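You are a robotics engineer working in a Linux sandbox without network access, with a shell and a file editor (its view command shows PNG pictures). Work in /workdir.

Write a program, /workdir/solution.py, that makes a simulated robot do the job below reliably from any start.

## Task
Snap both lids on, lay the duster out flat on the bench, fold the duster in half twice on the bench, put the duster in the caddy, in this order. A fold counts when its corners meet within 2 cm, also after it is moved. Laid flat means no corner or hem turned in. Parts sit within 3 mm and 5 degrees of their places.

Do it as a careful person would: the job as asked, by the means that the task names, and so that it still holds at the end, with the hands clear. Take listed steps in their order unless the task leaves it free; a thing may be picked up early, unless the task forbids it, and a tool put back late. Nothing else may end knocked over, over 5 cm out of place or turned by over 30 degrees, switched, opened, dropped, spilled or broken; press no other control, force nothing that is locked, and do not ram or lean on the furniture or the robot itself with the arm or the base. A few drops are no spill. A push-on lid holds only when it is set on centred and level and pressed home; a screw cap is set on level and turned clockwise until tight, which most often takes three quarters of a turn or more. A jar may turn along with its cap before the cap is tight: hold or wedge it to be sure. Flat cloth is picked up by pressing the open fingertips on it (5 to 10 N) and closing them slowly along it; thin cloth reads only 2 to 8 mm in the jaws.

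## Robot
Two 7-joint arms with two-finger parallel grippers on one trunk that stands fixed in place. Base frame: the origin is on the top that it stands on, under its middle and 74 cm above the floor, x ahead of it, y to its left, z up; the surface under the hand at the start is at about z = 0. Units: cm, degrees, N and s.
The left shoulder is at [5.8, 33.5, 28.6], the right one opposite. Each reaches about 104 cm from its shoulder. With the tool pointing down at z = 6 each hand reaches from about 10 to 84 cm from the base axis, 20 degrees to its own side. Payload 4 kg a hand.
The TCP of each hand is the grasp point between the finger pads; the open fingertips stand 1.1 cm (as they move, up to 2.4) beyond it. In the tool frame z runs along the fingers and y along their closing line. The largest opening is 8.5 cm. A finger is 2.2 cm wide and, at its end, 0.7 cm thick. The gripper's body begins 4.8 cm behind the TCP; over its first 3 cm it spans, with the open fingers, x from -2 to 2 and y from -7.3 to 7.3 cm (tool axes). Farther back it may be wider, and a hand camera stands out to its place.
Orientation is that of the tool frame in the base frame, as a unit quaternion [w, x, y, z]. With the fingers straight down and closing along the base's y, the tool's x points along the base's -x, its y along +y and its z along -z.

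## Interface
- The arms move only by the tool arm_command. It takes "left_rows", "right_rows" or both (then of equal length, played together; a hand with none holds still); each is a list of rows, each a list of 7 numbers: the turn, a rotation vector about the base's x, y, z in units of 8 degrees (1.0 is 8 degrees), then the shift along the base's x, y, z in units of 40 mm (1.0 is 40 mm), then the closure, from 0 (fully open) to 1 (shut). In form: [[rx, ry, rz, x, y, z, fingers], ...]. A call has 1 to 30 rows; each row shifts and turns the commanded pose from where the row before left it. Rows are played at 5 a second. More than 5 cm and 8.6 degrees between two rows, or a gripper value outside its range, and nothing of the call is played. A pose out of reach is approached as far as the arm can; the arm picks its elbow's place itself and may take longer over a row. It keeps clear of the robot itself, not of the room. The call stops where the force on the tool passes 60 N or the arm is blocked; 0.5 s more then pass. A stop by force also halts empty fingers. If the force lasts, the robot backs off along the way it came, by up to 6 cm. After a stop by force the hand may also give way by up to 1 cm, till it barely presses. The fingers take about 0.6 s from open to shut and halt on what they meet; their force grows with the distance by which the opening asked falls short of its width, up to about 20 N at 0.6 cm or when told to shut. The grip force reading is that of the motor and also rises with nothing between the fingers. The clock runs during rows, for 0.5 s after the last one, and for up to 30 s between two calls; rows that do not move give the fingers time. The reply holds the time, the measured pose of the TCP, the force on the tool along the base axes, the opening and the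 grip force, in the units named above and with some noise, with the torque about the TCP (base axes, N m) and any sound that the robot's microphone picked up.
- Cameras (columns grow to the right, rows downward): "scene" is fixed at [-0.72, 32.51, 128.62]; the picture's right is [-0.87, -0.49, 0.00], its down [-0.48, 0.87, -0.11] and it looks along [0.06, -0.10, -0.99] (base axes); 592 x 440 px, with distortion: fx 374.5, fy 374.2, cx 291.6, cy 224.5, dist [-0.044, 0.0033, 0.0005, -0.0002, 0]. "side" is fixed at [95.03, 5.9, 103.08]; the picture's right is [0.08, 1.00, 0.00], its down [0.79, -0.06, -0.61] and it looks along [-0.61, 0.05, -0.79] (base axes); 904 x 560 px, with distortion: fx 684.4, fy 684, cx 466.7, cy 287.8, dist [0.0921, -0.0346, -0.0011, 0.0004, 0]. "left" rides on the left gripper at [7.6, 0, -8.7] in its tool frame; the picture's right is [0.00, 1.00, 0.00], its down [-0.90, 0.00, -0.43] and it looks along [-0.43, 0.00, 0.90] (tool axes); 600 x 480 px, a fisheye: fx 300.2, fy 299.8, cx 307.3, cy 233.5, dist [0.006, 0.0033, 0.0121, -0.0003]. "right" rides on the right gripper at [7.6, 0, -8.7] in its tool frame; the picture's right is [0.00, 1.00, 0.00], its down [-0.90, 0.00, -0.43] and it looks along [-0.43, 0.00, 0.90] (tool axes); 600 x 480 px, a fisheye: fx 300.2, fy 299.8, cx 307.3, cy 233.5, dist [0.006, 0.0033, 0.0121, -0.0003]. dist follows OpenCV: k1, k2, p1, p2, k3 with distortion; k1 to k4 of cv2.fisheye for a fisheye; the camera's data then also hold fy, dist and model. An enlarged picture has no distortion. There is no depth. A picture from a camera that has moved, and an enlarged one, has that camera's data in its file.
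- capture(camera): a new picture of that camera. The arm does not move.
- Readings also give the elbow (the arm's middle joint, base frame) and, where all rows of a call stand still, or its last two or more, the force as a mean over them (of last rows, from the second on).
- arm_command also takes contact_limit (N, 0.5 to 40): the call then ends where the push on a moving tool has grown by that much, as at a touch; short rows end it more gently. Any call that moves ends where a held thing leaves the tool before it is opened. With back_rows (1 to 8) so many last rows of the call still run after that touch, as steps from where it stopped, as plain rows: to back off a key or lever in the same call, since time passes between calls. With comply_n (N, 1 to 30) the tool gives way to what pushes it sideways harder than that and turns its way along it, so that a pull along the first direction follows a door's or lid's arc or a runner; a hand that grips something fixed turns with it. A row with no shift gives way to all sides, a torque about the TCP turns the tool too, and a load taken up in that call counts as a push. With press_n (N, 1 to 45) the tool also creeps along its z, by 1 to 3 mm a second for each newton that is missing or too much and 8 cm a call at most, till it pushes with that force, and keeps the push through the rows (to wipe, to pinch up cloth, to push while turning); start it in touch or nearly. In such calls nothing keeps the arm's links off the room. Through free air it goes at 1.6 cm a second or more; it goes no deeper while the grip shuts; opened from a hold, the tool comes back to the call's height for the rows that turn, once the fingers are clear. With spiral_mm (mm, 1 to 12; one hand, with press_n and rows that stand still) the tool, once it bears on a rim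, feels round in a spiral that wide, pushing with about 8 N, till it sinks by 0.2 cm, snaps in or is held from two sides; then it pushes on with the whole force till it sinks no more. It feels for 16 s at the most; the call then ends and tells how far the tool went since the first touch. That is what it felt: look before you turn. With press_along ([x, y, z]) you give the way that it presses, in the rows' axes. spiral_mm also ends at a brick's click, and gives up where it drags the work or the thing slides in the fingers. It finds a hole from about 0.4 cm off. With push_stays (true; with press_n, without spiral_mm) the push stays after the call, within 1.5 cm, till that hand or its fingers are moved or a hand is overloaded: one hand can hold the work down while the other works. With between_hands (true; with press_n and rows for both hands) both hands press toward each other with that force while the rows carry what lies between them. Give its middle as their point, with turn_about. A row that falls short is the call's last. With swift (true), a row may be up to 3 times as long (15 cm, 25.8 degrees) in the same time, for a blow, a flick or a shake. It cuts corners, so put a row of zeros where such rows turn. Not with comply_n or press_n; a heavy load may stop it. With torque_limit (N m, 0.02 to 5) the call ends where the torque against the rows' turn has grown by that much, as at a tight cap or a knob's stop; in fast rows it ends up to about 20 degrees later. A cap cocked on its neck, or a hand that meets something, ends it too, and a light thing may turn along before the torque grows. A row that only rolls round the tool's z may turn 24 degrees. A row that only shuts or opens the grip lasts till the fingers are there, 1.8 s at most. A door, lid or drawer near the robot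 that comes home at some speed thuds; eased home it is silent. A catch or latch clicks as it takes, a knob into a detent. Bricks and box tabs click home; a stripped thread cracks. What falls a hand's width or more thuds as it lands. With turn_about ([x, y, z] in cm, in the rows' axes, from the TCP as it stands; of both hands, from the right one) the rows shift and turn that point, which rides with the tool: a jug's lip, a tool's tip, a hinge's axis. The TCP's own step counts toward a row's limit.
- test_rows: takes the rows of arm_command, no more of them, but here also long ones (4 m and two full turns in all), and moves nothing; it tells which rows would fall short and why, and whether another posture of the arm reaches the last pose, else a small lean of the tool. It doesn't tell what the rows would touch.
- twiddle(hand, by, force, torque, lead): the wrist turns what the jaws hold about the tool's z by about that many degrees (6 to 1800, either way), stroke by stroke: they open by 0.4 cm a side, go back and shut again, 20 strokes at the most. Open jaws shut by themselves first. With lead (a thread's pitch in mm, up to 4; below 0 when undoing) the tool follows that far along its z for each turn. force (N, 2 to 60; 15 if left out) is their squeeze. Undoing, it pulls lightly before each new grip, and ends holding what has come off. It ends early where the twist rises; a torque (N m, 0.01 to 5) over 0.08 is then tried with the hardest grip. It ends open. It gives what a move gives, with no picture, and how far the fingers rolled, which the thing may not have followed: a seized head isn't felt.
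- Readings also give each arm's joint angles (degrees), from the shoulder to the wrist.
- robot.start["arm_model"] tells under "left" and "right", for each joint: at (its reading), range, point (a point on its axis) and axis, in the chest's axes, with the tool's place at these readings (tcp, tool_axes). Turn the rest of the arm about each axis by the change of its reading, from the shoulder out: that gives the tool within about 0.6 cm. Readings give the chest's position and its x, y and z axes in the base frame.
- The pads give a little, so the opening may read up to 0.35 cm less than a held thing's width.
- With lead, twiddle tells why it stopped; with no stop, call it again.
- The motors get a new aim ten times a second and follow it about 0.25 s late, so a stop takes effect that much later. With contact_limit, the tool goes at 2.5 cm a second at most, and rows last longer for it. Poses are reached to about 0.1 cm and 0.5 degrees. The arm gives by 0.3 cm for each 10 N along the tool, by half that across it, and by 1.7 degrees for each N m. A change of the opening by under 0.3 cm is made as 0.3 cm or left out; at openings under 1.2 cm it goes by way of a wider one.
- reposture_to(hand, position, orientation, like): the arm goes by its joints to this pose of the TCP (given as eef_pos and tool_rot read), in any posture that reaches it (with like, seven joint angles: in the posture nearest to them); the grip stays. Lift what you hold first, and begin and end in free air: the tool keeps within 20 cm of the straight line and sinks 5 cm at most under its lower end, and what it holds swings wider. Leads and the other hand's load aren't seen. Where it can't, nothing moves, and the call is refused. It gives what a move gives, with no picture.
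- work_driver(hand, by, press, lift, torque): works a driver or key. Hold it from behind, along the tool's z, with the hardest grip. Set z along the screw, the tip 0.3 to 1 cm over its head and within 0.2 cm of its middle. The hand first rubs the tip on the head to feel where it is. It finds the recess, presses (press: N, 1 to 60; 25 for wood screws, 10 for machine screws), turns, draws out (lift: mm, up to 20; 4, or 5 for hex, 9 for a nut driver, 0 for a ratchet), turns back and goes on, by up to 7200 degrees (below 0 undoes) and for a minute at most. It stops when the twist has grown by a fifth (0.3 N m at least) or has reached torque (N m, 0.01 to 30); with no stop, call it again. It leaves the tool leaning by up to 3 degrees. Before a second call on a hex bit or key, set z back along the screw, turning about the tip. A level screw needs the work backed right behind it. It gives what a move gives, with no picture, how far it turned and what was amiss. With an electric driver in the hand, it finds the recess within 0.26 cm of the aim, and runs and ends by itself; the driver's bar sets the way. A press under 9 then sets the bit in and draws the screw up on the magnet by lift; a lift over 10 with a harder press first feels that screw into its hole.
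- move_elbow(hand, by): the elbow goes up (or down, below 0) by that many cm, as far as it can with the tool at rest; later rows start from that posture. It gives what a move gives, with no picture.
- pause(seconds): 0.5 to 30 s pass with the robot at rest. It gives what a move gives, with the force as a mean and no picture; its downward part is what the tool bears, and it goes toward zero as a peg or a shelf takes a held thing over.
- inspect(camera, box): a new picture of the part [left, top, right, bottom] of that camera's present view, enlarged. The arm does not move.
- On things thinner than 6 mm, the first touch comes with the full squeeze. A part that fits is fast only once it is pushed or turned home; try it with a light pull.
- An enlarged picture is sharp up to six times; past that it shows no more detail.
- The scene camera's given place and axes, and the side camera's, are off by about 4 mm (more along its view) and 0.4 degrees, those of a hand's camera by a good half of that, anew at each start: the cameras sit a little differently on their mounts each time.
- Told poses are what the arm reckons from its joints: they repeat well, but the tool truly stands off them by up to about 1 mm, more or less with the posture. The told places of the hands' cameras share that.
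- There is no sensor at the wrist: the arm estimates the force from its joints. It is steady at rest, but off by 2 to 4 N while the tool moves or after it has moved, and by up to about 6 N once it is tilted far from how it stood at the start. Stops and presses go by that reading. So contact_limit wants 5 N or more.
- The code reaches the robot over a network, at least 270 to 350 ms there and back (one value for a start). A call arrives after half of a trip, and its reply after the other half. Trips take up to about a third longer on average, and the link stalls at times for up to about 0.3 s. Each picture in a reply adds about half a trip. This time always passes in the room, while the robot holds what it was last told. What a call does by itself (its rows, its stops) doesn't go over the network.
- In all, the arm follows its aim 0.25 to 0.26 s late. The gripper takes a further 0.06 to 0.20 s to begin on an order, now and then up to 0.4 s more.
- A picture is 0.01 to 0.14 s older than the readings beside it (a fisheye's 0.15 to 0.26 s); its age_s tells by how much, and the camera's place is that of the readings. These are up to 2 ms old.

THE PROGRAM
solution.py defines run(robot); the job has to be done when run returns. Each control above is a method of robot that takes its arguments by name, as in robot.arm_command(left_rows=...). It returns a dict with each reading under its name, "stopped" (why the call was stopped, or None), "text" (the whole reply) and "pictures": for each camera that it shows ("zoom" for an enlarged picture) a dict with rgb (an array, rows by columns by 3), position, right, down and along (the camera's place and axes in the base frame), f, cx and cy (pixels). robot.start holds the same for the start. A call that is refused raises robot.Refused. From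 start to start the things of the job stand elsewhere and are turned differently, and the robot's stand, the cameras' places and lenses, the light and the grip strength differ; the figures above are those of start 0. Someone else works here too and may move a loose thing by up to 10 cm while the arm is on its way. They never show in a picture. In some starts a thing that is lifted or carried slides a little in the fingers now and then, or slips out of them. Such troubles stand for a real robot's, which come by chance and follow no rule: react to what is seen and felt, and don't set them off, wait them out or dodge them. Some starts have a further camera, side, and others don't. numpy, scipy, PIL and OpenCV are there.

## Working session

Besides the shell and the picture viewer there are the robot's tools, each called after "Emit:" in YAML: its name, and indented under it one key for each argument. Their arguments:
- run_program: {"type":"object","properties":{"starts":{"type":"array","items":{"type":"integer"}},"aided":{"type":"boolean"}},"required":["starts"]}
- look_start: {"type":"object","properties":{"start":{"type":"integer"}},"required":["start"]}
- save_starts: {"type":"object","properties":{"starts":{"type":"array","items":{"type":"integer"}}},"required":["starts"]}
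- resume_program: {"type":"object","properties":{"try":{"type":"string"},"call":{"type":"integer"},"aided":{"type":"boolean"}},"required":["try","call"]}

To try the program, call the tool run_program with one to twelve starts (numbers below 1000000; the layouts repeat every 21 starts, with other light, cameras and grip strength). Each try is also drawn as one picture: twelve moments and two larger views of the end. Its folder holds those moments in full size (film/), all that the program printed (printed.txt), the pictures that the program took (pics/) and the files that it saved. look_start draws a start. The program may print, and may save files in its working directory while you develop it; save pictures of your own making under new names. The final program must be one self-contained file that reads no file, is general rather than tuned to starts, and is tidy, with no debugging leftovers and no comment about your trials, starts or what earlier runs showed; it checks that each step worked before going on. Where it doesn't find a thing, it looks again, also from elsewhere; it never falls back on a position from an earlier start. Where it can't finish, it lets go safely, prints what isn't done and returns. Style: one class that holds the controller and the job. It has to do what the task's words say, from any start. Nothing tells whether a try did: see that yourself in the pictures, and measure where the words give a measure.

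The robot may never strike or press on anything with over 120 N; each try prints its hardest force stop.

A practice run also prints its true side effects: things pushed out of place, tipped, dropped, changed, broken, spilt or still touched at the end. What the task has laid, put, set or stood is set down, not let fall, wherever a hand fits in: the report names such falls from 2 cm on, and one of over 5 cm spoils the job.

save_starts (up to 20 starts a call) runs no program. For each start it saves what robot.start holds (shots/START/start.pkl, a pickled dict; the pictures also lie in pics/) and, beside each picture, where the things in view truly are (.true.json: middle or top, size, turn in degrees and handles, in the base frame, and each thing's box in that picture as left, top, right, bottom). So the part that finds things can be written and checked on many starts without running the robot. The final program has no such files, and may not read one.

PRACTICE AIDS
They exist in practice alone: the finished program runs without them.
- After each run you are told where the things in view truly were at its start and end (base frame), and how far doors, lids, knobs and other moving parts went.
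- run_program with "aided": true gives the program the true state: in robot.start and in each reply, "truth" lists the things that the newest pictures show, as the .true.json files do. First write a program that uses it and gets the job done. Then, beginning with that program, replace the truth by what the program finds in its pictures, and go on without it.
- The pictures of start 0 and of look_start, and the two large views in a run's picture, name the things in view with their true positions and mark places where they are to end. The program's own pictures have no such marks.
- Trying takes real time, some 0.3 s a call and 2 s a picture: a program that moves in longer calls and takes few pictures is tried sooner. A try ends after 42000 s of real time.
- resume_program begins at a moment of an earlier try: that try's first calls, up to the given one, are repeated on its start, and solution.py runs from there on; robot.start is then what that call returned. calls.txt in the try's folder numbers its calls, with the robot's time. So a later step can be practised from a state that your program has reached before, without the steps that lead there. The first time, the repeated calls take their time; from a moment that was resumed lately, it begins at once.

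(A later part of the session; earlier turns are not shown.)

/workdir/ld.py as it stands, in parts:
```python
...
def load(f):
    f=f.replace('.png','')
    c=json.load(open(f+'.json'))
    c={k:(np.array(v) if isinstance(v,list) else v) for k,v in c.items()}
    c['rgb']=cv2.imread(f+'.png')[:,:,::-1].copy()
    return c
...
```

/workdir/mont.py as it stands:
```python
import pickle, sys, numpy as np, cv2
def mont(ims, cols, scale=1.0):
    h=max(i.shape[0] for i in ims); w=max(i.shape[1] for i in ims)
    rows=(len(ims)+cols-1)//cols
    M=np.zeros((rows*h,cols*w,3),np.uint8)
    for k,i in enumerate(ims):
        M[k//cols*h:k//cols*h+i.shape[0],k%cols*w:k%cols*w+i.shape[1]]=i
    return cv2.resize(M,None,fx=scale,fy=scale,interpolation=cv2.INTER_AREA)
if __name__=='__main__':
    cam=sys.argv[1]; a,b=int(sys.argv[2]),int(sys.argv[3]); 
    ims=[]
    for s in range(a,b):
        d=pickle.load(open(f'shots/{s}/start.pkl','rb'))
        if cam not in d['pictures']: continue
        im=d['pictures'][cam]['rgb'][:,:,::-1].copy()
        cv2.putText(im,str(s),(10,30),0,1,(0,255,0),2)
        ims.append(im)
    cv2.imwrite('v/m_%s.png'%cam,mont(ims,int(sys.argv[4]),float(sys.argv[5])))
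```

```bash
cd /workdir && cat src/shape.py src/caddy.py src/edge.py src/dev.py src/y6.py; cat mk.sh f6.sh lg.sh
```

```text
SIDE = 31.0
LAYER = 0.12
PINCH = 4.6
GATHERED = 1.3
SCOOP_PITCH, OVERHANG, INSET = 28.0, 2.2, 1.5
CELL = 0.15
WORK_LOW, WORK_HIGH = np.array([8.0, -56.0]), np.array([60.0, 62.0])


def cloth_mask(picture, height):
    """The largest yellow patch on the bench as a top-view mask, and whether all of it is in view."""
    colours, shown = top_view(picture, WORK_LOW, WORK_HIGH, height, CELL)
    colours = cv2.GaussianBlur(colours, (0, 0), 0.7)
    yellow = yellowness(colours)
    warm = shown & (colours[..., 0] > 1.25 * colours[..., 2]) & (colours[..., 0] > 50) & (np.abs(yellow - 0.1) < 0.2)
    wood = np.median(yellow[warm]) if warm.any() else 0.1
    mask = ndimage.binary_opening((yellow > wood + 0.17) & shown & (colours[..., 0] > 35), iterations=1)
    labels, count = ndimage.label(ndimage.binary_closing(mask, iterations=3))
    if count == 0:
        return None, False
    mask = ndimage.binary_fill_holes(labels == 1 + np.argmax(np.bincount(labels.ravel())[1:]))
    if mask.sum() * CELL ** 2 < 50:
        return None, False
    rim = ndimage.binary_dilation(mask, iterations=5) & ~mask
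    hidden = ~shown | (colours[..., 0] < 0.3 * np.median(colours[..., 0][mask]))
    return mask, (rim & hidden).sum() < 0.03 * rim.sum()


def outline_of(mask, spacing=0.25):
    """The edge of a mask as evenly spaced points, anticlockwise seen from above."""
    contour = max(cv2.findContours(mask.astype(np.uint8), cv2.RETR_EXTERNAL, cv2.CHAIN_APPROX_NONE)[0], key=len)
    points = ndimage.gaussian_filter1d(contour[:, 0, ::-1] * CELL + WORK_LOW, 1.5, axis=0, mode='wrap')
    if cv2.contourArea(points.astype(np.float32), oriented=True) < 0:
        points = points[::-1]
    closed = np.vstack([points, points[:1]])
    along = np.r_[0, np.cumsum(np.linalg.norm(np.diff(closed, axis=0), axis=1))]
    marks = np.arange(0, along[-1], spacing)
    return np.stack([np.interp(marks, along, closed[:, axis]) for axis in (0, 1)], -1)


def area_of(outline):
    return cv2.contourArea(outline.astype(np.float32))


def tips_of(outline, reach=14):
    """The outline's convex corners, each with its place, its angle and the way into the cloth."""
    ahead, behind = np.roll(outline, -reach, 0) - outline, np.roll(outline, reach, 0) - outline
    angles = (bearing(behind.T) - bearing(ahead.T)) % 360
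    tips = []
    for index in np.flatnonzero((angles == ndimage.minimum_filter1d(angles, 17, mode='wrap')) & (angles < 150)):
        inward = heading(bearing(ahead[index]) + angles[index] / 2)
        tips.append({'index': index, 'point': outline[index], 'angle': angles[index], 'inward': inward})
    return tips


def whole_edges(outline, tips, corner):
    """Pairs of tips that may lie on one hem, each after its doubt; corner is a tip known to be the cloth's own."""
    pairs = []
    for first, second in itertools.permutations(tips, 2):
        steps = (second['index'] - first['index']) % len(outline)
        length = distance(first['point'], second['point'])
        if not 0.55 * SIDE < length < 1.25 * SIDE or steps > len(outline) / 2:
            continue
        stretch = np.roll(outline, -first['index'], 0)[:steps] - first['point']
        bow = stretch @ left_of(unit(second['point'] - first['point']))
        doubt = (max(0.0, SIDE - 1.0 - length) / 2.5 + max(0.0, length - SIDE - 0.7) / 1.0
                 + max(0.0, -bow.min() - 0.4) / 0.8 + max(0.0, bow.max() - 1.0) / 2.0)
        for tip in (first, second):
            if corner and tip['index'] == corner['index']:
                doubt -= 1.0
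            else:
                doubt += max(0.0, tip['angle'] - 98) / 15 + max(0.0, 80 - tip['angle']) / 25
        pairs.append((doubt, first, second))
    return pairs


def straight_run(outline, index, sense):
    """For how many points the outline runs straight on from an index, anticlockwise (sense 1) or clockwise."""
    points = outline[(index + sense * np.arange(min(4 * int(SIDE), len(outline) // 2))) % len(outline)]
    for count in range(16, len(points)):
        off = (points[4:count] - points[4]) @ left_of(unit(points[count] - points[4]))
        if (sense * off).min() < -0.7 or (sense * off).max() > 1.1:
            return count - 6
    return len(points) - 1


def trailing_tip(outline, laid):
    """The tip that came down first as the duster was laid, which is one of its own corners."""
    return min(tips_of(outline), key=lambda tip: tip['point'] @ laid['way'] + 0.04 * abs(tip['angle'] - 85), default=None)


def hold_points(outline, laid):
    """Pairs of points to hang the duster from, anticlockwise along its outline, the most promising first.

    Best are the two ends of a hem. Next best is a corner with a point far along one of its hems.
    The side by which it was last held is left out: it may be a fold that only looks like a hem.
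    """
    tips = tips_of(outline)
    tail = trailing_tip(outline, laid) if laid else None
    if laid:
        head = (outline @ laid['way']).max()
        held = lambda tip: tip['point'] @ laid['way'] > head - (7.0 if laid['hands'] == 2 else 4.0)
    pairs = []
    for doubt, first, second in whole_edges(outline, tips, tail):
        count = held(first) + held(second) if laid else 0
        if count < (laid['hands'] if laid else 1):
            pairs.append((doubt + 1.0 * count + 1.5 * (not laid), first['point'], second['point']))
    for sense in (1, -1) if tail else ():
        run = straight_run(outline, tail['index'], sense)
        far = outline[(tail['index'] + sense * max(run - 4, 72)) % len(outline)]
        pairs.append((5.0 - run / 60, *(tail['point'], far)[::sense]))
    return [pair[1:] for pair in sorted(pairs, key=lambda pair: pair[0]) if pair[0] < (5.0 if tail else 3.0)]


def drag_tips(outline, laid, misses):
    """Tips to drag the duster by, the likeliest corner first; each miss moves on to the next."""
    tail = trailing_tip(outline, laid) if laid else None
    tips = sorted(tips_of(outline), key=lambda tip: abs(tip['angle'] - 65) - 100 * (tail is not None and tip['index'] == tail['index']))
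    middle = outline.mean(axis=0)
    tips += [{'point': point, 'inward': unit(middle - point)} for point in outline[::len(outline) // 8]]
    return tips[misses % len(tips):] + tips[:misses % len(tips)]


def pinch_spot(outline, point, yaw, opening, caution):
    """The place nearest to a point of the outline where fingers turned by yaw find enough cloth between them."""
    axes, step = np.array([heading(yaw), heading(yaw + 90)]), 0.1
    patch = np.zeros((241, 241), np.uint8)
    cv2.fillPoly(patch, [np.round((outline - point) @ axes.T / step + 120).astype(np.int32)], 1)
    cover = cv2.blur(patch.astype(np.float32), (int((2.9 + 2 * caution) / step) | 1, int((opening + 1.5 + caution) / step) | 1))
    across, along = (np.indices(patch.shape) - 120) * step
    cost = np.hypot(along, across) + 7.5 * (1 - cover) + 20 * np.maximum(0, 0.6 - cover)
    best = np.unravel_index(np.argmin(cost), cost.shape)
    return point + np.array([along[best], across[best]]) @ axes


def fit_quad(outline):
    """The four corners, anticlockwise, of the straight-sided figure that fits an outline best."""
    quad = cv2.boxPoints(cv2.minAreaRect(outline.astype(np.float32))).astype(float)
    if cv2.contourArea(quad.astype(np.float32), oriented=True) < 0:
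        quad = quad[::-1]
    for band in (2.5, 1.0):
        lines = []
        for start, end in zip(quad, np.roll(quad, -1, 0)):
            way = unit(end - start)
            along, off = (outline - start) @ way, (outline - start) @ left_of(way)
            near = (np.abs(off) < band) & (np.abs(along / distance(start, end) - 0.5) < 0.38)
            if near.sum() < 8:
                return quad
            line = cv2.fitLine(outline[near].astype(np.float32), cv2.DIST_HUBER, 0.15, 0.01, 0.01).ravel()
            normal = left_of(line[:2])
            lines.append([*normal, normal @ line[2:]])
        lines = np.array(lines, float)
        quad = np.array([np.linalg.lstsq(lines[[k - 1, k], :2], lines[[k - 1, k], 2], rcond=None)[0] for k in range(4)])
    return quad


def side_lengths(quad):
    return np.linalg.norm(np.roll(quad, -1, 0) - quad, axis=1)


def flat_faults(outline):
    """How far an outline falls short of the spread square: at its worst corner, and along its hems."""
    quad = fit_quad(outline)
    corner = max(np.linalg.norm(outline - point, axis=1).min() for point in quad)
    dent = max(cv2.pointPolygonTest(quad.astype(np.float32), (float(x), float(y)), True) for x, y in outline)
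    return corner, max(dent, np.abs(side_lengths(quad) - SIDE).max())



CADDY_SIZE = np.array([27.0, 30.0])
TRAY_SIZE, TRAY_MIDDLE, TRAY_FLOOR = np.array([25.8, 21.6]), np.array([0.0, -3.6]), 0.6


def in_caddy(caddy, xy):
    """A point in the frame of a caddy [x, y, yaw]: along its shelf, and toward the shelf."""
    return (np.asarray(xy) - caddy[:2]) @ np.array([heading(caddy[2]), heading(caddy[2] + 90)]).T


def from_caddy(caddy, local):
    return caddy[:2] + np.asarray(local) @ np.array([heading(caddy[2]), heading(caddy[2] + 90)])


def caddy_corners(caddy):
    return from_caddy(caddy, CADDY_SIZE / 2 * np.array([[1, 1], [-1, 1], [-1, -1], [1, -1]]))

    # ------------------------------------------------------------------ taking cloth by its faces

    def slide(self, spots, pivot, goal, turn, yaws, opening):
        """Slide the duster with fingertips pressed on it at spots, so that a pivot on it goes to a goal as it turns."""
        legs = []
        for done in np.linspace(0, 1, 5 + int(abs(turn) / 10)):
            spin = np.array([heading(turn * done), heading(turn * done + 90)])
            places = {hand: (pivot + (goal - pivot) * done + (spot - pivot) @ spin, yaws[hand] + turn * done) for hand, spot in spots.items()}
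            legs.append(self.tip_poses(places, 0.7, opening, stiffness=30.0))
        if None in legs or not self.can_move(self.above(legs[0]), *legs):
            return False
        idle = {hand: self.park(hand) for hand in HANDS if hand not in spots}
        if not self.move({**idle, **self.above(legs[0], 20.0)}, self.above(legs[0], 9.0), {**legs[0], 'step': 3.0}):
            return False
        self.press(list(spots), 5.0)
        sunk = {hand: self.aim[hand] - legs[0][hand] for hand in spots}
        slid = [{hand: leg[hand] + sunk[hand] for hand in spots} for leg in legs[1:]]
        return self.move(*slid, {'rows': 1}, {hand: slid[-1][hand] + [0, 0, 2.5, 0, 0, 0, 0] for hand in spots}, step=1.0)

    def scoop_legs(self, ys):
        """Legs that bring one finger of each hand up under cloth that juts over the bench's edge, and shut on it."""
        sine, cosine, wide = np.sin(np.radians(SCOOP_PITCH)), np.cos(np.radians(SCOOP_PITCH)), self.var['wide']
        yaws = {hand: self.yaw_for(hand, [self.front_edge, y], -90 * SIGN[hand]) for hand, y in ys.items()}
        stages = [(4.2, wide, 6.0), (4.2, wide, 0.0)] + [(0.3 + self.var['out'] * share, wide * share, 0.0) for share in np.linspace(1, 0, 13)]
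        legs = []
        for out, opening, rise in stages:
            x = self.front_edge + out - opening / 2 * cosine + 0.5 * sine
            aims = self.tip_poses({hand: (np.array([x, y]), yaws[hand]) for hand, y in ys.items()}, 0.5 + rise - (0.75 + opening) * sine,
                                  opening, {hand: tilt_of(legs[-1][hand]) for hand in ys} if legs else None, (SCOOP_PITCH, 0.0))
            if aims is None:
                return None
            legs.append({**aims, 'step': 2.0 if len(legs) < 2 else 0.8})
        return legs

    def held_at(self, spots, height, pitch, step=1.5):
        """A leg that brings the shut fingertips to spots at a height, with the wrists pitched toward +x; or None."""
        aims = self.tip_poses({hand: (spots[hand], self.aim[hand][3]) for hand in HANDS}, height, 0.0, None, (pitch, 0.0), 1.0)
        return aims and {**aims, 'step': step}

    def lower_corner(self, hand, guess, height):
        """Where the corner that a hand is about to cover lies, as that hand's camera shows it."""
        view = self.picture(hand)
        mask, _ = cloth_mask(view, height)
        self.dump(view, 'corner', low=guess - 10, high=guess + 10, outline=None if mask is None else outline_of(mask))  #DEV
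        if mask is None:
            return guess
        offsets = (np.argwhere(mask) * CELL + WORK_LOW - guess) * [1, -SIGN[hand]]
        end = offsets[(np.abs(offsets[:, 0]) < 4) & (np.abs(offsets[:, 1] - 2.5) < 1), 0]
        if len(end) < 30:
            return guess
        along = np.percentile(end, 2)
        side = offsets[(np.abs(offsets[:, 0] - along - 1.5) < 0.7) & (np.abs(offsets[:, 1]) < 3), 1]
        return guess + [along, -SIGN[hand] * np.percentile(side, 2)] if len(side) > 30 else guess

    def fold_over(self, quad, layers):
        """Take the end of the duster that juts over the edge, and lay it on the other end. True if that was done."""
        V = self.var  #DEV
        quad = quad[np.argsort(quad[:, 0])]
        nears, fars = (dict(zip(HANDS, pair[np.argsort(-pair[:, 1])])) for pair in (quad[:2], quad[2:]))
        lengths = {hand: distance(nears[hand], fars[hand]) for hand in HANDS}
        legs = self.scoop_legs({hand: fars[hand][1] - SIGN[hand] * INSET for hand in HANDS})
        if not legs or not self.move(self.above(legs[0], 20.0), *legs, {'rows': 2}):
            return False
        self.du('shut'); self.note('PINCH', [self.opening(h) for h in HANDS])  #DEV
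        if V['peek']: self.peek('shut', self.position('left') - [0, 0, 1.5], 5.5, 'left')  #DEV
        starts = {hand: np.array([self.front_edge + 0.5, fars[hand][1] - SIGN[hand] * INSET]) for hand in HANDS}
        grips = {hand: np.array([V['depth'], -SIGN[hand] * INSET]) for hand in HANDS}
        arc = [self.held_at({hand: starts[hand] + (nears[hand] + grips[hand] - starts[hand]) * done for hand in HANDS}, height, pitch, V['step'])
               for done, height, pitch in V['arc']]
        if not self.carry(HANDS, arc + [{'rows': 2}]):
            return False
        self.du('before')  #DEV
        nears = {hand: self.lower_corner(hand, nears[hand], 0.1 * layers) for hand in HANDS}
        self.note('VAR nears', [nears[h].round(1) for h in HANDS])  #DEV
        ends = {hand: nears[hand] + [lengths[hand] - (self.front_edge - nears[hand][0]) + V['c'], grips[hand][1]] for hand in HANDS}
        self.note('VAR ends', [ends[h].round(1) for h in HANDS])  #DEV
        if not self.carry(HANDS, [self.held_at(ends, 0.3 + 0.15 * layers, -20.0, 0.6), {'rows': 2}]):
            return False
        self.du('held')  #DEV
        if V['peek']: self.peek('held', self.position('left') - [0, 0, 1.5], 5.5, 'left')  #DEV
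        self.move({**{hand: self.shifted(hand, x=0.6, z=0.3, opening=1.8) for hand in HANDS}, 'rows': 3}, {'rows': 2},
                  {**{hand: self.shifted(hand, x=-3.0, z=0.3, opening=1.8) for hand in HANDS}, 'step': 0.6})
        self.du('off')  #DEV
        return True
    truth = None
    t0 = None
    def note(self, *a):
        with open('log.txt', 'a') as f: print(*a, file=f)
    def trace(self, paths, options):
        import time
        r = self.reading
        if r.get('truth'): self.truth = r['truth']
        now = time.time(); self.t0 = self.t0 or now
        s = f"  . t={r['clock']} ({now-self.t0:.0f}s)"
        for h in paths:
            s += f" {h[0].upper()} {np.round(self.position(h),1).tolist()} y{self.aim[h][3]:.0f} l{np.linalg.norm(self.aim[h][4:6]):.0f} F{np.round(self.force(h)).astype(int).tolist()} w{self.opening(h)} g{r[h+'_grip_force']}"
            e = distance(self.position(h), self.aim[h][:3])
            if e > 0.5 and not r['stopped']: s += f' OFF{e:.1f}'
        if options: s += ' ' + str(options)
        ex = [l for l in r['text'].split('\n') if not l.startswith(('left_', 'right_', 'chest', 'clock', 'right joints', 'left joints'))]
        self.note(s, ' | '.join(ex)[:330])
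    def things(self, name):
        return [t for t in (self.truth or self.robot.start.get('truth') or []) if t['name'] == name]
    def du(self, tag=''):
        t = self.things('duster')
        if not t: return None
        t = t[0]
        c = np.array(t['own_corners']); d = lambda i, j: round(distance(c[i], c[j]), 1)
        self.note('DUSTER', tag, 'own', t['own_corners'], 'open', t['lies_open'], 'top', t['top_z'], 'sides', d(0, 1), d(1, 2), d(2, 3), d(3, 0), 'diag', d(0, 2), d(1, 3))
        return np.array(t['own_corners'])
    nsave = 0
    def dump(self, pic, tag, marks=(), low=(14, -14), high=(60, 54), outline=None):
        import pickle
        self.nsave += 1
        t = self.things('duster')
        col, _ = top_view(pic, low, high, 0.2, 0.125)
        im = np.ascontiguousarray(col.clip(0, 255).astype(np.uint8)[:, :, ::-1])
        px = lambda p: (int((p[1]-low[1])*8), int((p[0]-low[0])*8))
        if outline is not None:
            for p in outline[::2]: im[min(max(px(p)[1], 0), im.shape[0]-1), min(max(px(p)[0], 0), im.shape[1]-1)] = 0
        if t:
            for k, c in enumerate(t[0]['own_corners']):
                cv2.circle(im, px(c), 3, (255, 0, 0), 1); cv2.putText(im, f'{k}', px(np.add(c, 0.5)), 0, 0.6, (255, 0, 0), 2)
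        for m in marks: cv2.circle(im, px(m), 6, (0, 0, 255), 2)
        cv2.imwrite(f'v{self.nsave:02d}_{tag}.png', im)
        pickle.dump(dict(pic=pic, truth=t), open(f'v{self.nsave:02d}_{tag}.pkl', 'wb'))
    def true_caddy(self):
        t = [t for t in self.things('caddy') if 'top' in t][0]
        return np.array([*(t['top'][:2] + 3.6 * heading(t['yaw'] + 270)), wrap(t['yaw'] + 180)])
    def true_wall(self):
        return self.things('bench')[0]['top'][1] - 81 + 0.7
    def gaps(self, tag, way):
        if not self.things('duster'): return
        c = np.array(self.things('duster')[0]['own_corners']); r = (c - c.mean(0))
        d = sorted(round(distance(a, b), 1) for a, b in itertools.combinations(c, 2))
        self.note('GAPS', tag, 'along', (r[:, :2] @ way).round(1), 'across', (r[:, :2] @ left_of(way)).round(1), 'z', c[:, 2], 'top', self.things('duster')[0]['top_z'], 'max', d[1] if d[-1] > 25 else d[-1])
    def halves(self, plan):
        if not self.things('duster'): return
        c = np.array(self.things('duster')[0]['own_corners'])[:, :2]; m = np.mean([self.position(h)[:2] for h in HANDS], 0)
        self.note('HALVES', ((c - m) @ heading(plan['line'] - 90)).round(1))
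    def key(self):
        return int(round(self.robot.start['pictures']['scene']['position'][0]*100 + self.robot.start['pictures']['scene']['position'][1]*100))

    views = {}
    def peek(self, tag, centre, size=9.0, camera='side'):
        if camera not in self.views or camera in HANDS:
            try: self.views[camera] = self.picture(camera)
            except self.robot.Refused: camera = 'scene'; self.views[camera] = self.picture(camera)
        view = self.views[camera]
        c = np.array([*centre[:2], centre[2] if len(centre) > 2 else 1.5])
        pts = [c + size*(a*np.array(view['right']) + b*np.array(view['down'])) for a in (-1, 1) for b in (-.75, .75)]
        z = self.enlarged(camera, view, pts)
        self.nsave += 1
        cv2.imwrite(f'p{self.nsave:02d}_{tag}.png', cv2.resize(z['rgb'][:, :, ::-1], (480, 360), interpolation=cv2.INTER_AREA))
    filming = False
    def film(self, tag):
        if self.filming:
            hs = [h for h in HANDS if self.opening(h) < 7] or HANDS
            c = np.mean([self.position(h) for h in hs], 0)
            self.peek(tag, [c[0], c[1], c[2]/2], 26.0)
    lagging = False
    def lag(self, tag, plan):
        if not self.lagging or not self.things('duster'): return
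        c = np.array(self.things('duster')[0]['own_corners'])[:, :2]; ax = heading(plan['line'] - 90)
        if self.lagging == 2: self.peek(f'{tag}', self.position('left') - [0, 0, 1.5], 4.5, 'left')
        if tag is None: self.c0 = c; return
        self.note('LAG', tag, ((c - self.c0) @ ax).round(1), [self.opening(h) for h in HANDS], [round(self.force(h)[2]) for h in HANDS])

    var = dict(out=0.8, wide=5.0, peek=False, depth=4.2, c=-0.6, step=1.2, yc=5.0, first=False,
               arc=((0.03, 2.0, 25), (0.2, 6.5, 15), (0.42, 12.0, 5), (0.55, 12.0, -5), (0.85, 4.0, -15)))
    def to_edge(self, outline, yc):
        quad = fit_quad(outline)
        middles = (quad + np.roll(quad, -1, 0)) / 2
        far, near = max(zip(middles, np.roll(middles, 2, 0)), key=lambda p: (distance(*p) > 25) * 100 + (p[0] - p[1]) @ heading(10))
        axis = unit(far - near)
        if side_lengths(quad).min() < 22:
            spots = {'left': far - 3.5 * axis, 'right': near + 3.0 * axis}; opening = FULL_OPENING
        else:
            spots = {h: far - 4.5 * axis + SIGN[h] * 11 * left_of(axis) for h in HANDS}; opening = FULL_OPENING
        yaws = {h: self.yaw_for(h, spots[h], bearing(axis), 180, -180 + bearing(axis) / 2) for h in HANDS}
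        self.note('VAR slide', self.slide(spots, far, np.array([self.front_edge + OVERHANG, yc]), -bearing(axis), yaws, opening))
        outline = self.see_cloth(np.array([42., yc]), 0.2); self.du('slid'); self.dump(self.seen, 'slid', outline=outline)
        self.note('SIDES', fit_quad(outline).round(1).tolist())
        return fit_quad(outline)
    def work(self):
        import os
        n = int(os.path.basename(os.getcwd())[:3])
        V = self.var; V.update(VARS[n]); self.note('VAR', VARS[n])
        self.truth = self.robot.start['truth']
        self.caddy = np.array([35., -25, 0]); self.front_edge = 55.5
        outline = self.see_cloth(np.array([37., 10]), 0.2)
        for layers in (1, 2)[not V['first']:]:
            quad = self.to_edge(outline, V['yc'] + 6 * (layers == 1))
            self.fold_over(quad, layers)
            outline = self.see_cloth(np.array([36., V['yc']]), 0.3); self.dump(self.seen, f'fold{layers}', outline=outline)
            self.gaps(f'fold{layers}', heading(180)); self.note('SIDES', side_lengths(fit_quad(outline)).round(1))

VARS = {55: dict(first=True), 56: dict(first=True), 57: dict(first=True)}

def run(robot):
    try:
        Job(robot).work()
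    except RuntimeError as error:
        print(error)
#!/bin/bash
cd /workdir/src; cat head.py shape.py caddy.py motion.py dev.py "$@" > ../solution.py; python3 -m py_compile ../solution.py; date
#!/bin/bash
for n in "$@"; do d=$(ls -d runs/${n}_*); echo "== $d"; grep -E '^(VAR|DUSTER|PINCH|GAPS|SLIP|SIDES|TEST|SPAN|SHAPE)' $d/log.txt | sed -E 's/np.float64//g; s/array//g; s/ top [0-9.]*//; s/ open [0-9.]* sides.*//; s/ own//; s/  +/ /g; s/\[ /[/g; s/^GAPS //; s/^DUSTER //; s/[{}'"'"',]//g' | cut -c1-150; done
#!/bin/bash
# compact policy log: lg.sh RUN start...
r=$1; shift
for s in "$@"; do echo "=== $s"; grep -E '^(SHAPE|PLAN|PINCH|SPAN|SLIP|TEST|GAPS|HALVES|SIDES|NOTE)' runs/${r}_start$s/log.txt | sed -E 's/np.float64//g; s/^(SPAN [^ ]+ [^ ]+).*/\1/; s/ tilts.*//; s/^PINCH.*/&/; s/\(([0-9]+), ([0-9.]+), [0-9.]+\)/\2/g; s/[{}'"'"']//g; s/left: /L/; s/right: /R/' | cut -c1-130 | awk '{printf "%s%s", ($1=="SHAPE"||$1=="GAPS"||$1=="SIDES"?"\n":" |"), $0}' | sed -e 's/SHAPE //; s/ area / a/; s/faults /f/; s/misses /m/; s/PLAN cost /P/g; s/ line / l/g; s/ turn / t/g; s/ swing / s/g; s/PINCH//g; s/ span [0-9.]*//g' | cut -c1-200; echo; done
```

```bash
cd /workdir && cut -c1-330 runs/056_start0/log.txt | head -50
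```

```text
VAR {'first': True}
REPOSTURE left [-30.7, 10.8, -13.1, 104.0, 2.7, 65.5, 16.6] clock: 227.3
left_eef_pos: [40.0, 45.03, 25.98]
left_tool_rot: [0.0, 1.0, 0.001, 0.0]
left_contact_force: [1.4, -0.9, -2.4]
left_ft_torque: [0.1, 0.05, -0.05]
left_gripper_width: 8.5
left_grip_force: 
REPOSTURE right [13.3, 8.1, -7.8, 107.2, 1.1, 64.8, -21.4] clock: 231.7
left_eef_pos: [40.0, 44.99, 26.0]
left_tool_rot: [-0.001, 1.0, 0.0, 0.0]
left_contact_force: [1.4, -1.0, -2.4]
left_ft_torque: [0.11, 0.04, -0.05]
left_gripper_width: 8.5
left_grip_force:
  . t=234.9 (0s) L [37.5, 10.0, 35.0] y-180 l0 F[0, -1, 0] w8.5 g0.1 R [38.0, -20.9, 26.0] y-180 l0 F[-1, -1, -2] w8.5 g0.1 
  . t=239.3 (5s) L [51.8, 23.3, 1.8] y-180 l0 F[1, -1, 0] w8.5 g0.1 R [52.1, 1.5, 1.7] y-180 l0 F[1, 1, 0] w8.5 g0.0 
  . t=240.3 (7s) L [51.9, 23.3, 1.4] y-180 l0 F[1, -1, 0] w8.5 g0.1 R [52.1, 1.5, 1.4] y-180 l0 F[-1, 1, -1] w8.5 g0.0 
  . t=241.4 (11s) L [51.9, 23.3, 1.2] y-180 l0 F[1, -1, 4] w8.53 g0.8 R [52.1, 1.5, 1.2] y-180 l0 F[-2, -1, 3] w8.53 g0.8 
  . t=242.4 (14s) R [52.1, 1.5, 1.2] y-180 l0 F[-2, -1, 4] w8.53 g1.0 
  . t=244.8 (21s) L [53.2, 22.0, 3.5] y-180 l0 F[0, 0, -2] w8.5 g0.0 R [53.2, 0.1, 3.4] y-180 l0 F[1, -1, -2] w8.5 g0.1 
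VAR slide True
  . t=248.1 (24s) L [42.4, 11.0, 35.0] y-180 l0 F[2, -1, -2] w8.5 g0.1 R [38.0, -20.9, 26.0] y-180 l0 F[-1, 1, -1] w8.5 g0.0 
DUSTER slid own [[57.7, 26.7, -0.3], [26.3, 26.3, 0.1], [26.5, -4.7, 0.2], [57.6, -4.8, -0.1]] open 1.0 top 0.9 sides 31.4 31.0 31.1 31.5 diag 44.3 44.1
SIDES [[26.2, -4.2], [57.4, -4.4], [57.8, 26.8], [26.9, 26.8]]
  . t=256.0 (36s) L [55.4, 25.2, 1.4] y-90 l28 F[2, 0, -1] w4.64 g0.0 R [55.5, -3.1, 1.4] y-270 l29 F[0, 0, -1] w4.57 g0.0 
  . t=258.3 (43s) L [56.6, 25.2, 1.8] y-90 l28 F[3, 0, -3] w2.12 g1.7 R [56.5, -3.2, 1.9] y-270 l29 F[0, 0, -1] w2.12 g0.2 stopped in row 6 (left hand): the held thing left the tool; the commanded pose is now the measured one
  . t=263.1 (55s) L [36.4, 5.1, 35.0] y-180 l0 F[1, 0, 0] w8.53 g0.2 R [38.0, -21.0, 25.9] y-270 l0 F[0, 0, -2] w8.53 g0.1 
GAPS fold1 along [-13.7  14.5  13.9 -14.9] across [-15.7 -15.3  15.6  15.4] z [-4.5  0.1  0.2 -3.3] top 1.4 max 29.0
SIDES [26.8 30.3 26.1 30.6]
  . t=268.4 (62s) L [52.0, 19.7, 1.7] y-181 l0 F[1, -1, 0] w8.53 g0.0 R [51.6, -2.4, 1.6] y-181 l0 F[1, -1, -1] w8.53 g0.2 
  . t=269.5 (64s) L [52.0, 19.7, 1.4] y-181 l0 F[1, -1, 0] w8.53 g0.1 R [51.7, -2.4, 1.2] y-181 l0 F[0, -1, 0] w8.53 g0.3 
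  . t=270.5 (68s) L [52.0, 19.6, 1.2] y-181 l0 F[2, 0, 4] w8.57 g0.4 R [51.7, -2.4, 1.2] y-181 l0 F[0, -1, 2] w8.53 g0.8 
  . t=271.5 (71s) R [51.7, -2.4, 1.2] y-181 l0 F[-1, -1, 4] w8.53 g0.7 
  . t=273.9 (79s) L [53.2, 16.0, 3.5] y-180 l0 F[0, -2, -3] w8.53 g0.0 R [53.2, -6.0, 3.5] y-180 l0 F[0, 1, -1] w8.53 g0.0 
VAR slide True
  . t=277.0 (85s) L [42.4, 5.0, 35.0] y-180 l0 F[1, -2, -1] w8.53 g0.0 R [37.9, -21.0, 25.8] y-180 l0 F[1, 0, -1] w8.53 g0.0 
DUSTER slid own [[57.5, 20.8, -6.2], [31.3, 20.3, 0.1], [32.8, -8.9, 0.1], [58.5, -10.6, -5.4]] open 0.79 top 3.1 sides 27.0 29.2 26.3 31.4 diag 39.1 41.5
SIDES [[31.7, -5.4], [56.8, -11.0], [56.5, 20.8], [31.7, 20.8]]
  . t=284.9 (98s) L [55.6, 19.4, 1.4] y-90 l28 F[6, -1, -1] w4.46 g2.4 R [55.6, -9.6, 1.2] y-270 l28 F[2, 1, -1] w4.43 g1.7 
  . t=288.4 (115s) L [56.8, 19.3, 2.6] y-90 l28 F[0, -1, 2] w0.29 g3.3 R [56.8, -9.6, 2.6] y-270 l28 F[0, 1, 2] w0.29 g8.9 
DUSTER shut own [[59.0, 20.8, -2.1], [32.1, 19.6, 0.1], [34.1, -8.5, 0.1], [58.7, -10.2, 0.0]] open 0.81 top 3.2 sides 27.0 28.2 24.7 31.1 diag 38.5 39.9
PINCH [0.29, 0.29]
  . t=294.8 (153s) L [38.4, 19.3, 6.5] y-90 l15 F[1, -2, -1] w0.29 g3.1 R [38.3, -4.8, 6.4] y-270 l15 F[-1, 0, -1] w0.29 g9.0 
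DUSTER before own [[42.6, 20.7, 0.8], [31.8, 19.5, 0.1], [34.2, -8.4, 0.1], [42.2, -5.4, 3.7]] open 0.4 top 6.0 sides 10.9 28.0 9.3 26.3 diag 30.3 27.2
VAR nears [array([32.2, 20.3]), array([32.6, -7.9])]
VAR ends [array([33. , 18.8]), array([34.8, -6.4])]
  . t=299.5 (188s) L [32.4, 18.8, 3.2] y-90 l15 F[1, 0, -2] w0.29 g3.1 R [34.2, -6.3, 3.1] y-270 l20 F[0, 0, 3] w0.32 g19.9 
DUSTER held own [[37.0, 21.0, 1.9], [30.2, 19.5, 0.1], [34.0, -8.5, 1.5], [37.8, -6.9, 2.5]] open 0.37 top 3.9 sides 7.2 28.3 4.2 27.9 diag 29.7 27.6
  . t=302.5 (206s) L [30.8, 18.6, 3.5] y-90 l15 F[1, 0, -1] w1.8 g0.0 OFF1.3 R [31.7, -6.4, 3.3] y-270 l20 F[0, 1, -1] w1.8 g0.1 OFF0.5 left hand out of reach, approached as far as the arm can: row 10 (row 10: joint 4 at its end (1 is at the shoulder); short by 0.8 cm and 0.0 degrees)
```

```bash
cd /workdir && grep -H -B1 '^SLIP' runs/0[0-9][0-9]_start*/log.txt | grep -v '^--' | sed -E 's/runs\///; s/\/log.txt//; s/ y-?[0-9]+ l[0-9]+ F\[[^]]*\]//g; s/; the commanded pose.*//' | cut -c1-210 | tail -44; ls runs | grep 029 | tr '\n' ' '
```

```text
014_start3-  . t=248.3 (735s) L [55.3, 25.7, 2.8] w0.3 g6.7 R [55.3, -2.8, 2.7] w0.22 g28.2 stops so far: 1, the hardest at 60 N | stopped in row 23 (right hand): the force on the tool passed its limit at 60 N 
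014_start3:SLIP ['left', 'right']
014_start7-DUSTER hang own [[54.6, -14.7, 4.6], [61.1, -12.8, -9.5], [44.2, -20.2, 11.5], [55.1, -6.7, 27.7]] open 0.2 top 29.8 sides 15.6 28.0 23.7 24.5 diag 13.6 38.2
014_start7:SLIP ['right']
014_start9-  . t=146.6 (498s) L [28.0, 28.1, 2.8] w0.36 g5.1 R [28.0, 2.2, 2.4] w0.04 g0.1 stops so far: 1, the hardest at 87 N
014_start9:SLIP ['left']
029_start10-  . t=409.2 (1323s) L [55.1, 31.0, 2.8] w0.0 g0.2 R [55.0, 6.1, 3.0] w0.12 g26.9 stopped in row 24 (left hand): the held thing left the tool
029_start10:SLIP ['right']
029_start16-  . t=217.7 (708s) L [17.1, 35.3, 32.2] w0.0 g17.7 R [17.0, 13.1, 32.0] w0.31 g22.4 stopped in row 23 (left hand): the held thing left the tool
029_start16:SLIP ['right']
029_start7-  . t=183.7 (544s) L [49.5, 28.6, 2.8] w0.0 g16.9 R [49.6, -3.0, 3.3] w0.27 g20.8 OFF0.6 
029_start7:SLIP ['right']
029_start7-  . t=440.6 (1396s) L [49.4, 34.6, 2.7] w0.0 g17.1 R [49.5, -3.4, 2.8] w0.27 g20.5 
029_start7:SLIP ['right']
054_start13-  . t=316.8 (394s) L [25.8, 13.6, 3.8] w0.09 g0.1 R [25.2, -4.2, 3.5] w0.24 g40.2 stopped in row 15 (left hand): the held thing left the tool
054_start13:SLIP ['left', 'right']
029_start0 029_start10 029_start12 029_start14 029_start16 029_start18 029_start19 029_start2 029_start3 029_start4 029_start7 029_start9 
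```

```bash
cd /workdir && for d in runs/029_start*; do echo -n "$(basename $d): "; grep -E '^(SHAPE|SPAN|SLIP)' $d/log.txt | awk '$1=="SHAPE"{printf " a%s", $4} $1=="SPAN"{printf "(%s)", $3} $1=="SLIP"{printf "!"}'; echo; done
```

```text
029_start0:  a170 a308(19.6) a777(28.6) a865 a830(27.8) a966
029_start10:  a171 a170 a336(16.0) a416(31.0) a462 a448 a474 a427(22.9) a779(25.9) a827(26.7) a847(26.0)! a353 a376(24.0) a452(22.1)
029_start12:  a189 a307 a305 a364(38.1) a396(23.1) a310 a261 a284(17.2) a509(30.3) a706(30.7) a898(29.7) a1007
029_start14:  a173 a480(17.2) a763(28.5) a741 a715(28.4) a609(29.0) a659(29.4) a679 a670(27.7) a674(29.2) a712(29.8) a746(30.0) a727(29.3) a748(28.9)
029_start16:  a185 a223 a373 a337(16.3) a629(26.6) a743! a305 a355(17.9) a519(15.7) a703 a677(24.6) a640 a644(25.5) a787(26.3)
029_start18:  a175
029_start19:  a245 a256 a288 a289 a277 a266 a251 a309 a308(19.5) a272(26.3)
029_start2:  a211 a222 a253(13.9) a609(26.4) a873(29.4) a830(29.0) a837(27.4) a816(29.0) a869(26.5) a693(29.0) a642 a400 a380(25.8) a446(16.7)
029_start3:  a182 a275(19.4) a550(29.5) a884(29.6) a896(29.5) a798(29.8) a691(30.0) a700(30.1) a772(29.3) a835(29.8) a751(29.9) a741(29.9) a752(29.6) a739(29.8)
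029_start4:  a207 a281(20.7) a478(15.8) a633 a660(23.4) a793 a776(27.8) a995
029_start7:  a181 a292 a302(23.9) a756(29.5) a871(33.1)! a282 a280 a258 a313 a324(13.5) a329 a395(38.1)! a517 a523
029_start9:  a196 a198 a504 a499(15.7) a581(25.9) a787 a847(28.9) a753(29.7) a807(29.7) a699(29.9) a697(30.0) a722 a669(28.6) a743
```

```bash
cd /workdir && cat src/y1.py | head -12; python3 - <<'E'
import json,glob,pickle,numpy as np
for s in range(0,40,3):
    f=sorted(glob.glob(f'shots/{s}/pics/*scene*.true.json'))[0]
    T=json.load(open(f)); T=T if isinstance(T,list) else T.get('things',T)
    st=pickle.load(open(f'shots/{s}/start.pkl','rb'))
    b=[t for t in T if t['name']=='bench'][0]
    print(s,{k:b[k] for k in b if k not in('box','name')},st['chest position'],list(st['pictures']))
print([ (t['name']) for t in T])
E
```

```text
    var = dict(tries=14, corner=1.0, hem=1.1, thick=0.42, slack=0.8, bias=(0.4, 0.0))
    def work(self):
        self.truth = self.robot.start['truth']
        self.caddy = self.true_caddy(); self.front_edge = 55.5
        self.wall = self.true_wall()
        near = np.array(self.things('duster')[0]['centre'][:2]) if self.things('duster') else np.array([34., 0])
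        self.outline = self.spread(near)
        for layers in (1, 2):
            ok = self.fold(self.outline, layers)
            self.outline = self.see_cloth(np.array([37.0, self.work_y()]), 0.2 * layers + 0.1); self.dump(self.seen, f'fold{layers}', outline=self.outline)
            self.note('SIDES', ok, side_lengths(fit_quad(self.outline)).round(1), 'area', round(area_of(self.outline)))
0 {'top': [16.5, 35.0, 0.0], 'size': [162.0, 78.0], 'yaw': -90.0} [-0.0, 0.01, 28.58] ['scene', 'right', 'left', 'side']
3 {'top': [16.5, 25.0, 0.0], 'size': [162.0, 78.0], 'yaw': -90.0} [0.03, -0.0, 28.58] ['scene', 'right', 'left', 'side']
6 {'top': [16.5, 35.0, 0.0], 'size': [162.0, 78.0], 'yaw': -90.0} [0.01, -0.01, 28.56] ['scene', 'right', 'left', 'side']
9 {'top': [16.5, 35.0, 0.0], 'size': [162.0, 78.0], 'yaw': -90.0} [-0.0, -0.01, 28.59] ['scene', 'right', 'left', 'side']
12 {'top': [16.5, 35.0, 0.0], 'size': [162.0, 78.0], 'yaw': -90.0} [-0.01, -0.0, 28.59] ['scene', 'right', 'left', 'side']
15 {'top': [16.5, 25.0, 0.0], 'size': [162.0, 78.0], 'yaw': -90.0} [-0.0, 0.01, 28.58] ['scene', 'right', 'left', 'side']
18 {'top': [16.5, 30.0, 0.0], 'size': [162.0, 78.0], 'yaw': -90.0} [-0.0, 0.01, 28.58] ['scene', 'right', 'left', 'side']
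21 {'top': [16.5, 35.0, 0.0], 'size': [162.0, 78.0], 'yaw': -90.0} [0.02, 0.0, 28.58] ['scene', 'right', 'left', 'side']
24 {'top': [16.5, 25.0, 0.0], 'size': [162.0, 78.0], 'yaw': -90.0} [-0.0, 0.0, 28.58] ['scene', 'right', 'left', 'side']
27 {'top': [16.5, 35.0, 0.0], 'size': [162.0, 78.0], 'yaw': -90.0} [0.0, 0.0, 28.58] ['scene', 'right', 'left', 'side']
30 {'top': [16.5, 35.0, 0.0], 'size': [162.0, 78.0], 'yaw': -90.0} [0.0, -0.01, 28.6] ['scene', 'right', 'left', 'side']
33 {'top': [16.5, 35.0, 0.0], 'size': [162.0, 78.0], 'yaw': -90.0} [-0.0, -0.0, 28.61] ['scene', 'right', 'left', 'side']
36 {'top': [16.5, 25.0, 0.0], 'size': [162.0, 78.0], 'yaw': -90.0} [0.02, 0.0, 28.6] ['scene', 'right', 'left', 'side']
39 {'top': [16.5, 30.0, 0.0], 'size': [162.0, 78.0], 'yaw': -90.0} [0.01, 0.01, 28.57] ['scene', 'right', 'left', 'side']
['pot lid', 'pot lid', 'duster', 'bench', 'caddy', 'yellow plug', 'yellow lead']
```

```bash
cd /workdir && cat fake.py vw.py | head -70; tail -5 runs/055_start13/calls.txt | cut -c1-150; grep -n -E 'DUSTER (slid|off|held)|GAPS' runs/055_start13/log.txt | cut -c1-150
```

```text
"""Kinematic stand-in used to catch slips of the pen before a real run."""
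import pickle, sys, os, glob, numpy as np, importlib.util
from scipy.spatial.transform import Rotation as R
class Fake:
    class Refused(Exception): pass
    def __init__(s, start, pkls):
        s.start = pickle.load(open(f'/workdir/shots/{start}/start.pkl','rb')); s.r = dict(s.start); s.pk = pkls; s.k = 0
        s.r['clock']=0
        import json; t=json.load(open(f'/workdir/shots/{start}/pics/000_scene.true.json')); s.start['truth']=t if isinstance(t,list) else t['things']
    def arm_command(s, left_rows=None, right_rows=None, **o):
        r = s.r = dict(s.r); r['stopped']=None; r['text']=''
        for h, rows in (('left',left_rows),('right',right_rows)):
            if not rows: continue
            assert 0<len(rows)<=30
            w,x,y,z=r[h+'_tool_rot']; q=R.from_quat([x,y,z,w]); p=np.array(r[h+'_eef_pos'],float)
            for row in rows:
                assert np.linalg.norm(row[:3])*8<=8.6 and np.linalg.norm(row[3:6])*4<=5.0 and 0<=row[6]<=1,row
                q=R.from_rotvec(np.array(row[:3])*8,degrees=True)*q; p=p+4*np.array(row[3:6])
            x,y,z,w=q.as_quat(); r[h+'_tool_rot']=[w,x,y,z]; r[h+'_eef_pos']=p.tolist()
            wd=r[h+'_gripper_width']=round(max(0.5,(1-rows[-1][6])*8.53),2); r[h+'_grip_force']=20
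            r[h+'_contact_force']=[0,0,max(0,32*(np.sqrt(5.715**2-(wd/2-.6)**2)-3.305+0.12-p[2]))]
        r['clock']=round(r['clock']+0.85+0.2*len(left_rows or right_rows),1)
        return r
    def test_rows(s, **k): return {'text':'every row is in reach'}
    def reposture_to(s, **k): return s.r
    def capture(s, camera):
        if camera=='side': return {'pictures':{'side':s.start['pictures']['side']}}
        d=pickle.load(open(s.pk[min(s.k,len(s.pk)-1)],'rb')); s.k+=1
        return {'pictures':{camera:d['pic']},'truth':d['truth']}
    def inspect(s, camera, box): return {'pictures':{'zoom':s.start['pictures']['scene']}}
if __name__=='__main__':
    pk=[os.path.abspath(p) for p in sys.argv[2:]]
    d='/tmp/fk/'+os.environ.get('N','000'); os.makedirs(d,exist_ok=True); os.chdir(d); [os.remove(f) for f in glob.glob('*')]
    sp=importlib.util.spec_from_file_location('sol','/workdir/solution.py'); m=importlib.util.module_from_spec(sp); sp.loader.exec_module(m)
    m.run(Fake(int(sys.argv[1]),pk))
import sys, cv2
from mont import mont
cols=int(sys.argv[1]); sc=float(sys.argv[2])
ims=[]
for f in sys.argv[3:]:
    im=cv2.imread(f); cv2.putText(im,f.split('/')[-1][:-4],(5,22),0,0.7,(0,255,0),2); ims.append(im)
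cv2.imwrite('v/m.png',mont(ims,cols,sc))
111 308.8 s arm_command
112 315.3 s arm_command
113 322.4 s reposture_to
114 326.6 s arm_command
115 326.9 s capture
16:DUSTER slid own [[57.3, -4.4, 0.0], [26.0, -4.4, 0.5], [26.4, 26.9, 0.1], [57.6, 26.8, -0.1]] open 1.0 top 0.7 sides 31.3 31.3 31.2 31.2 diag 44.0 
28:DUSTER held own [[30.3, -4.3, 3.8], [27.5, -4.8, 0.7], [27.3, 26.4, 0.1], [30.5, 25.6, 3.9]] open 0.51 top 3.9 sides 4.2 31.2 5.0 29.9 diag 31.1 30
30:DUSTER off own [[28.5, -4.7, 2.0], [27.6, -4.9, 0.5], [27.3, 26.3, 0.1], [28.3, 25.9, 2.5]] open 0.51 top 2.5 sides 1.8 31.2 2.6 30.6 diag 31.1 30.
39:GAPS fold1 along [ 1.   1.6 -1.1 -1.4] across [ 15.2  15.3 -15.2 -15.2] z [0.9 0.4 0.1 0.3] top 1.1 max 0.8
48:DUSTER slid own [[26.9, 12.7, 0.8], [26.8, 13.3, 0.4], [57.5, 13.0, 0.0], [57.5, 12.7, 0.2]] open 0.5 top 1.0 sides 0.7 30.7 0.4 30.6 diag 30.6 30.
60:DUSTER held own [[28.6, 12.0, 0.9], [28.4, 12.7, 0.3], [31.9, 12.7, 4.0], [31.7, 12.4, 4.4]] open 0.26 top 4.5 sides 0.9 5.1 0.5 4.7 diag 4.6 5.3
62:DUSTER off own [[28.6, 12.1, 0.7], [28.5, 12.7, 0.3], [29.0, 12.4, 2.0], [28.8, 12.1, 2.1]] open 0.26 top 2.5 sides 0.7 1.8 0.4 1.4 diag 1.4 1.9
71:GAPS fold2 along [ 5.1  5.2 -5.9 -4.5] across [-3.  -3.6  2.9  3.8] z [0.8 0.3 0.6 1.5] top 3.0 max 12.9
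```

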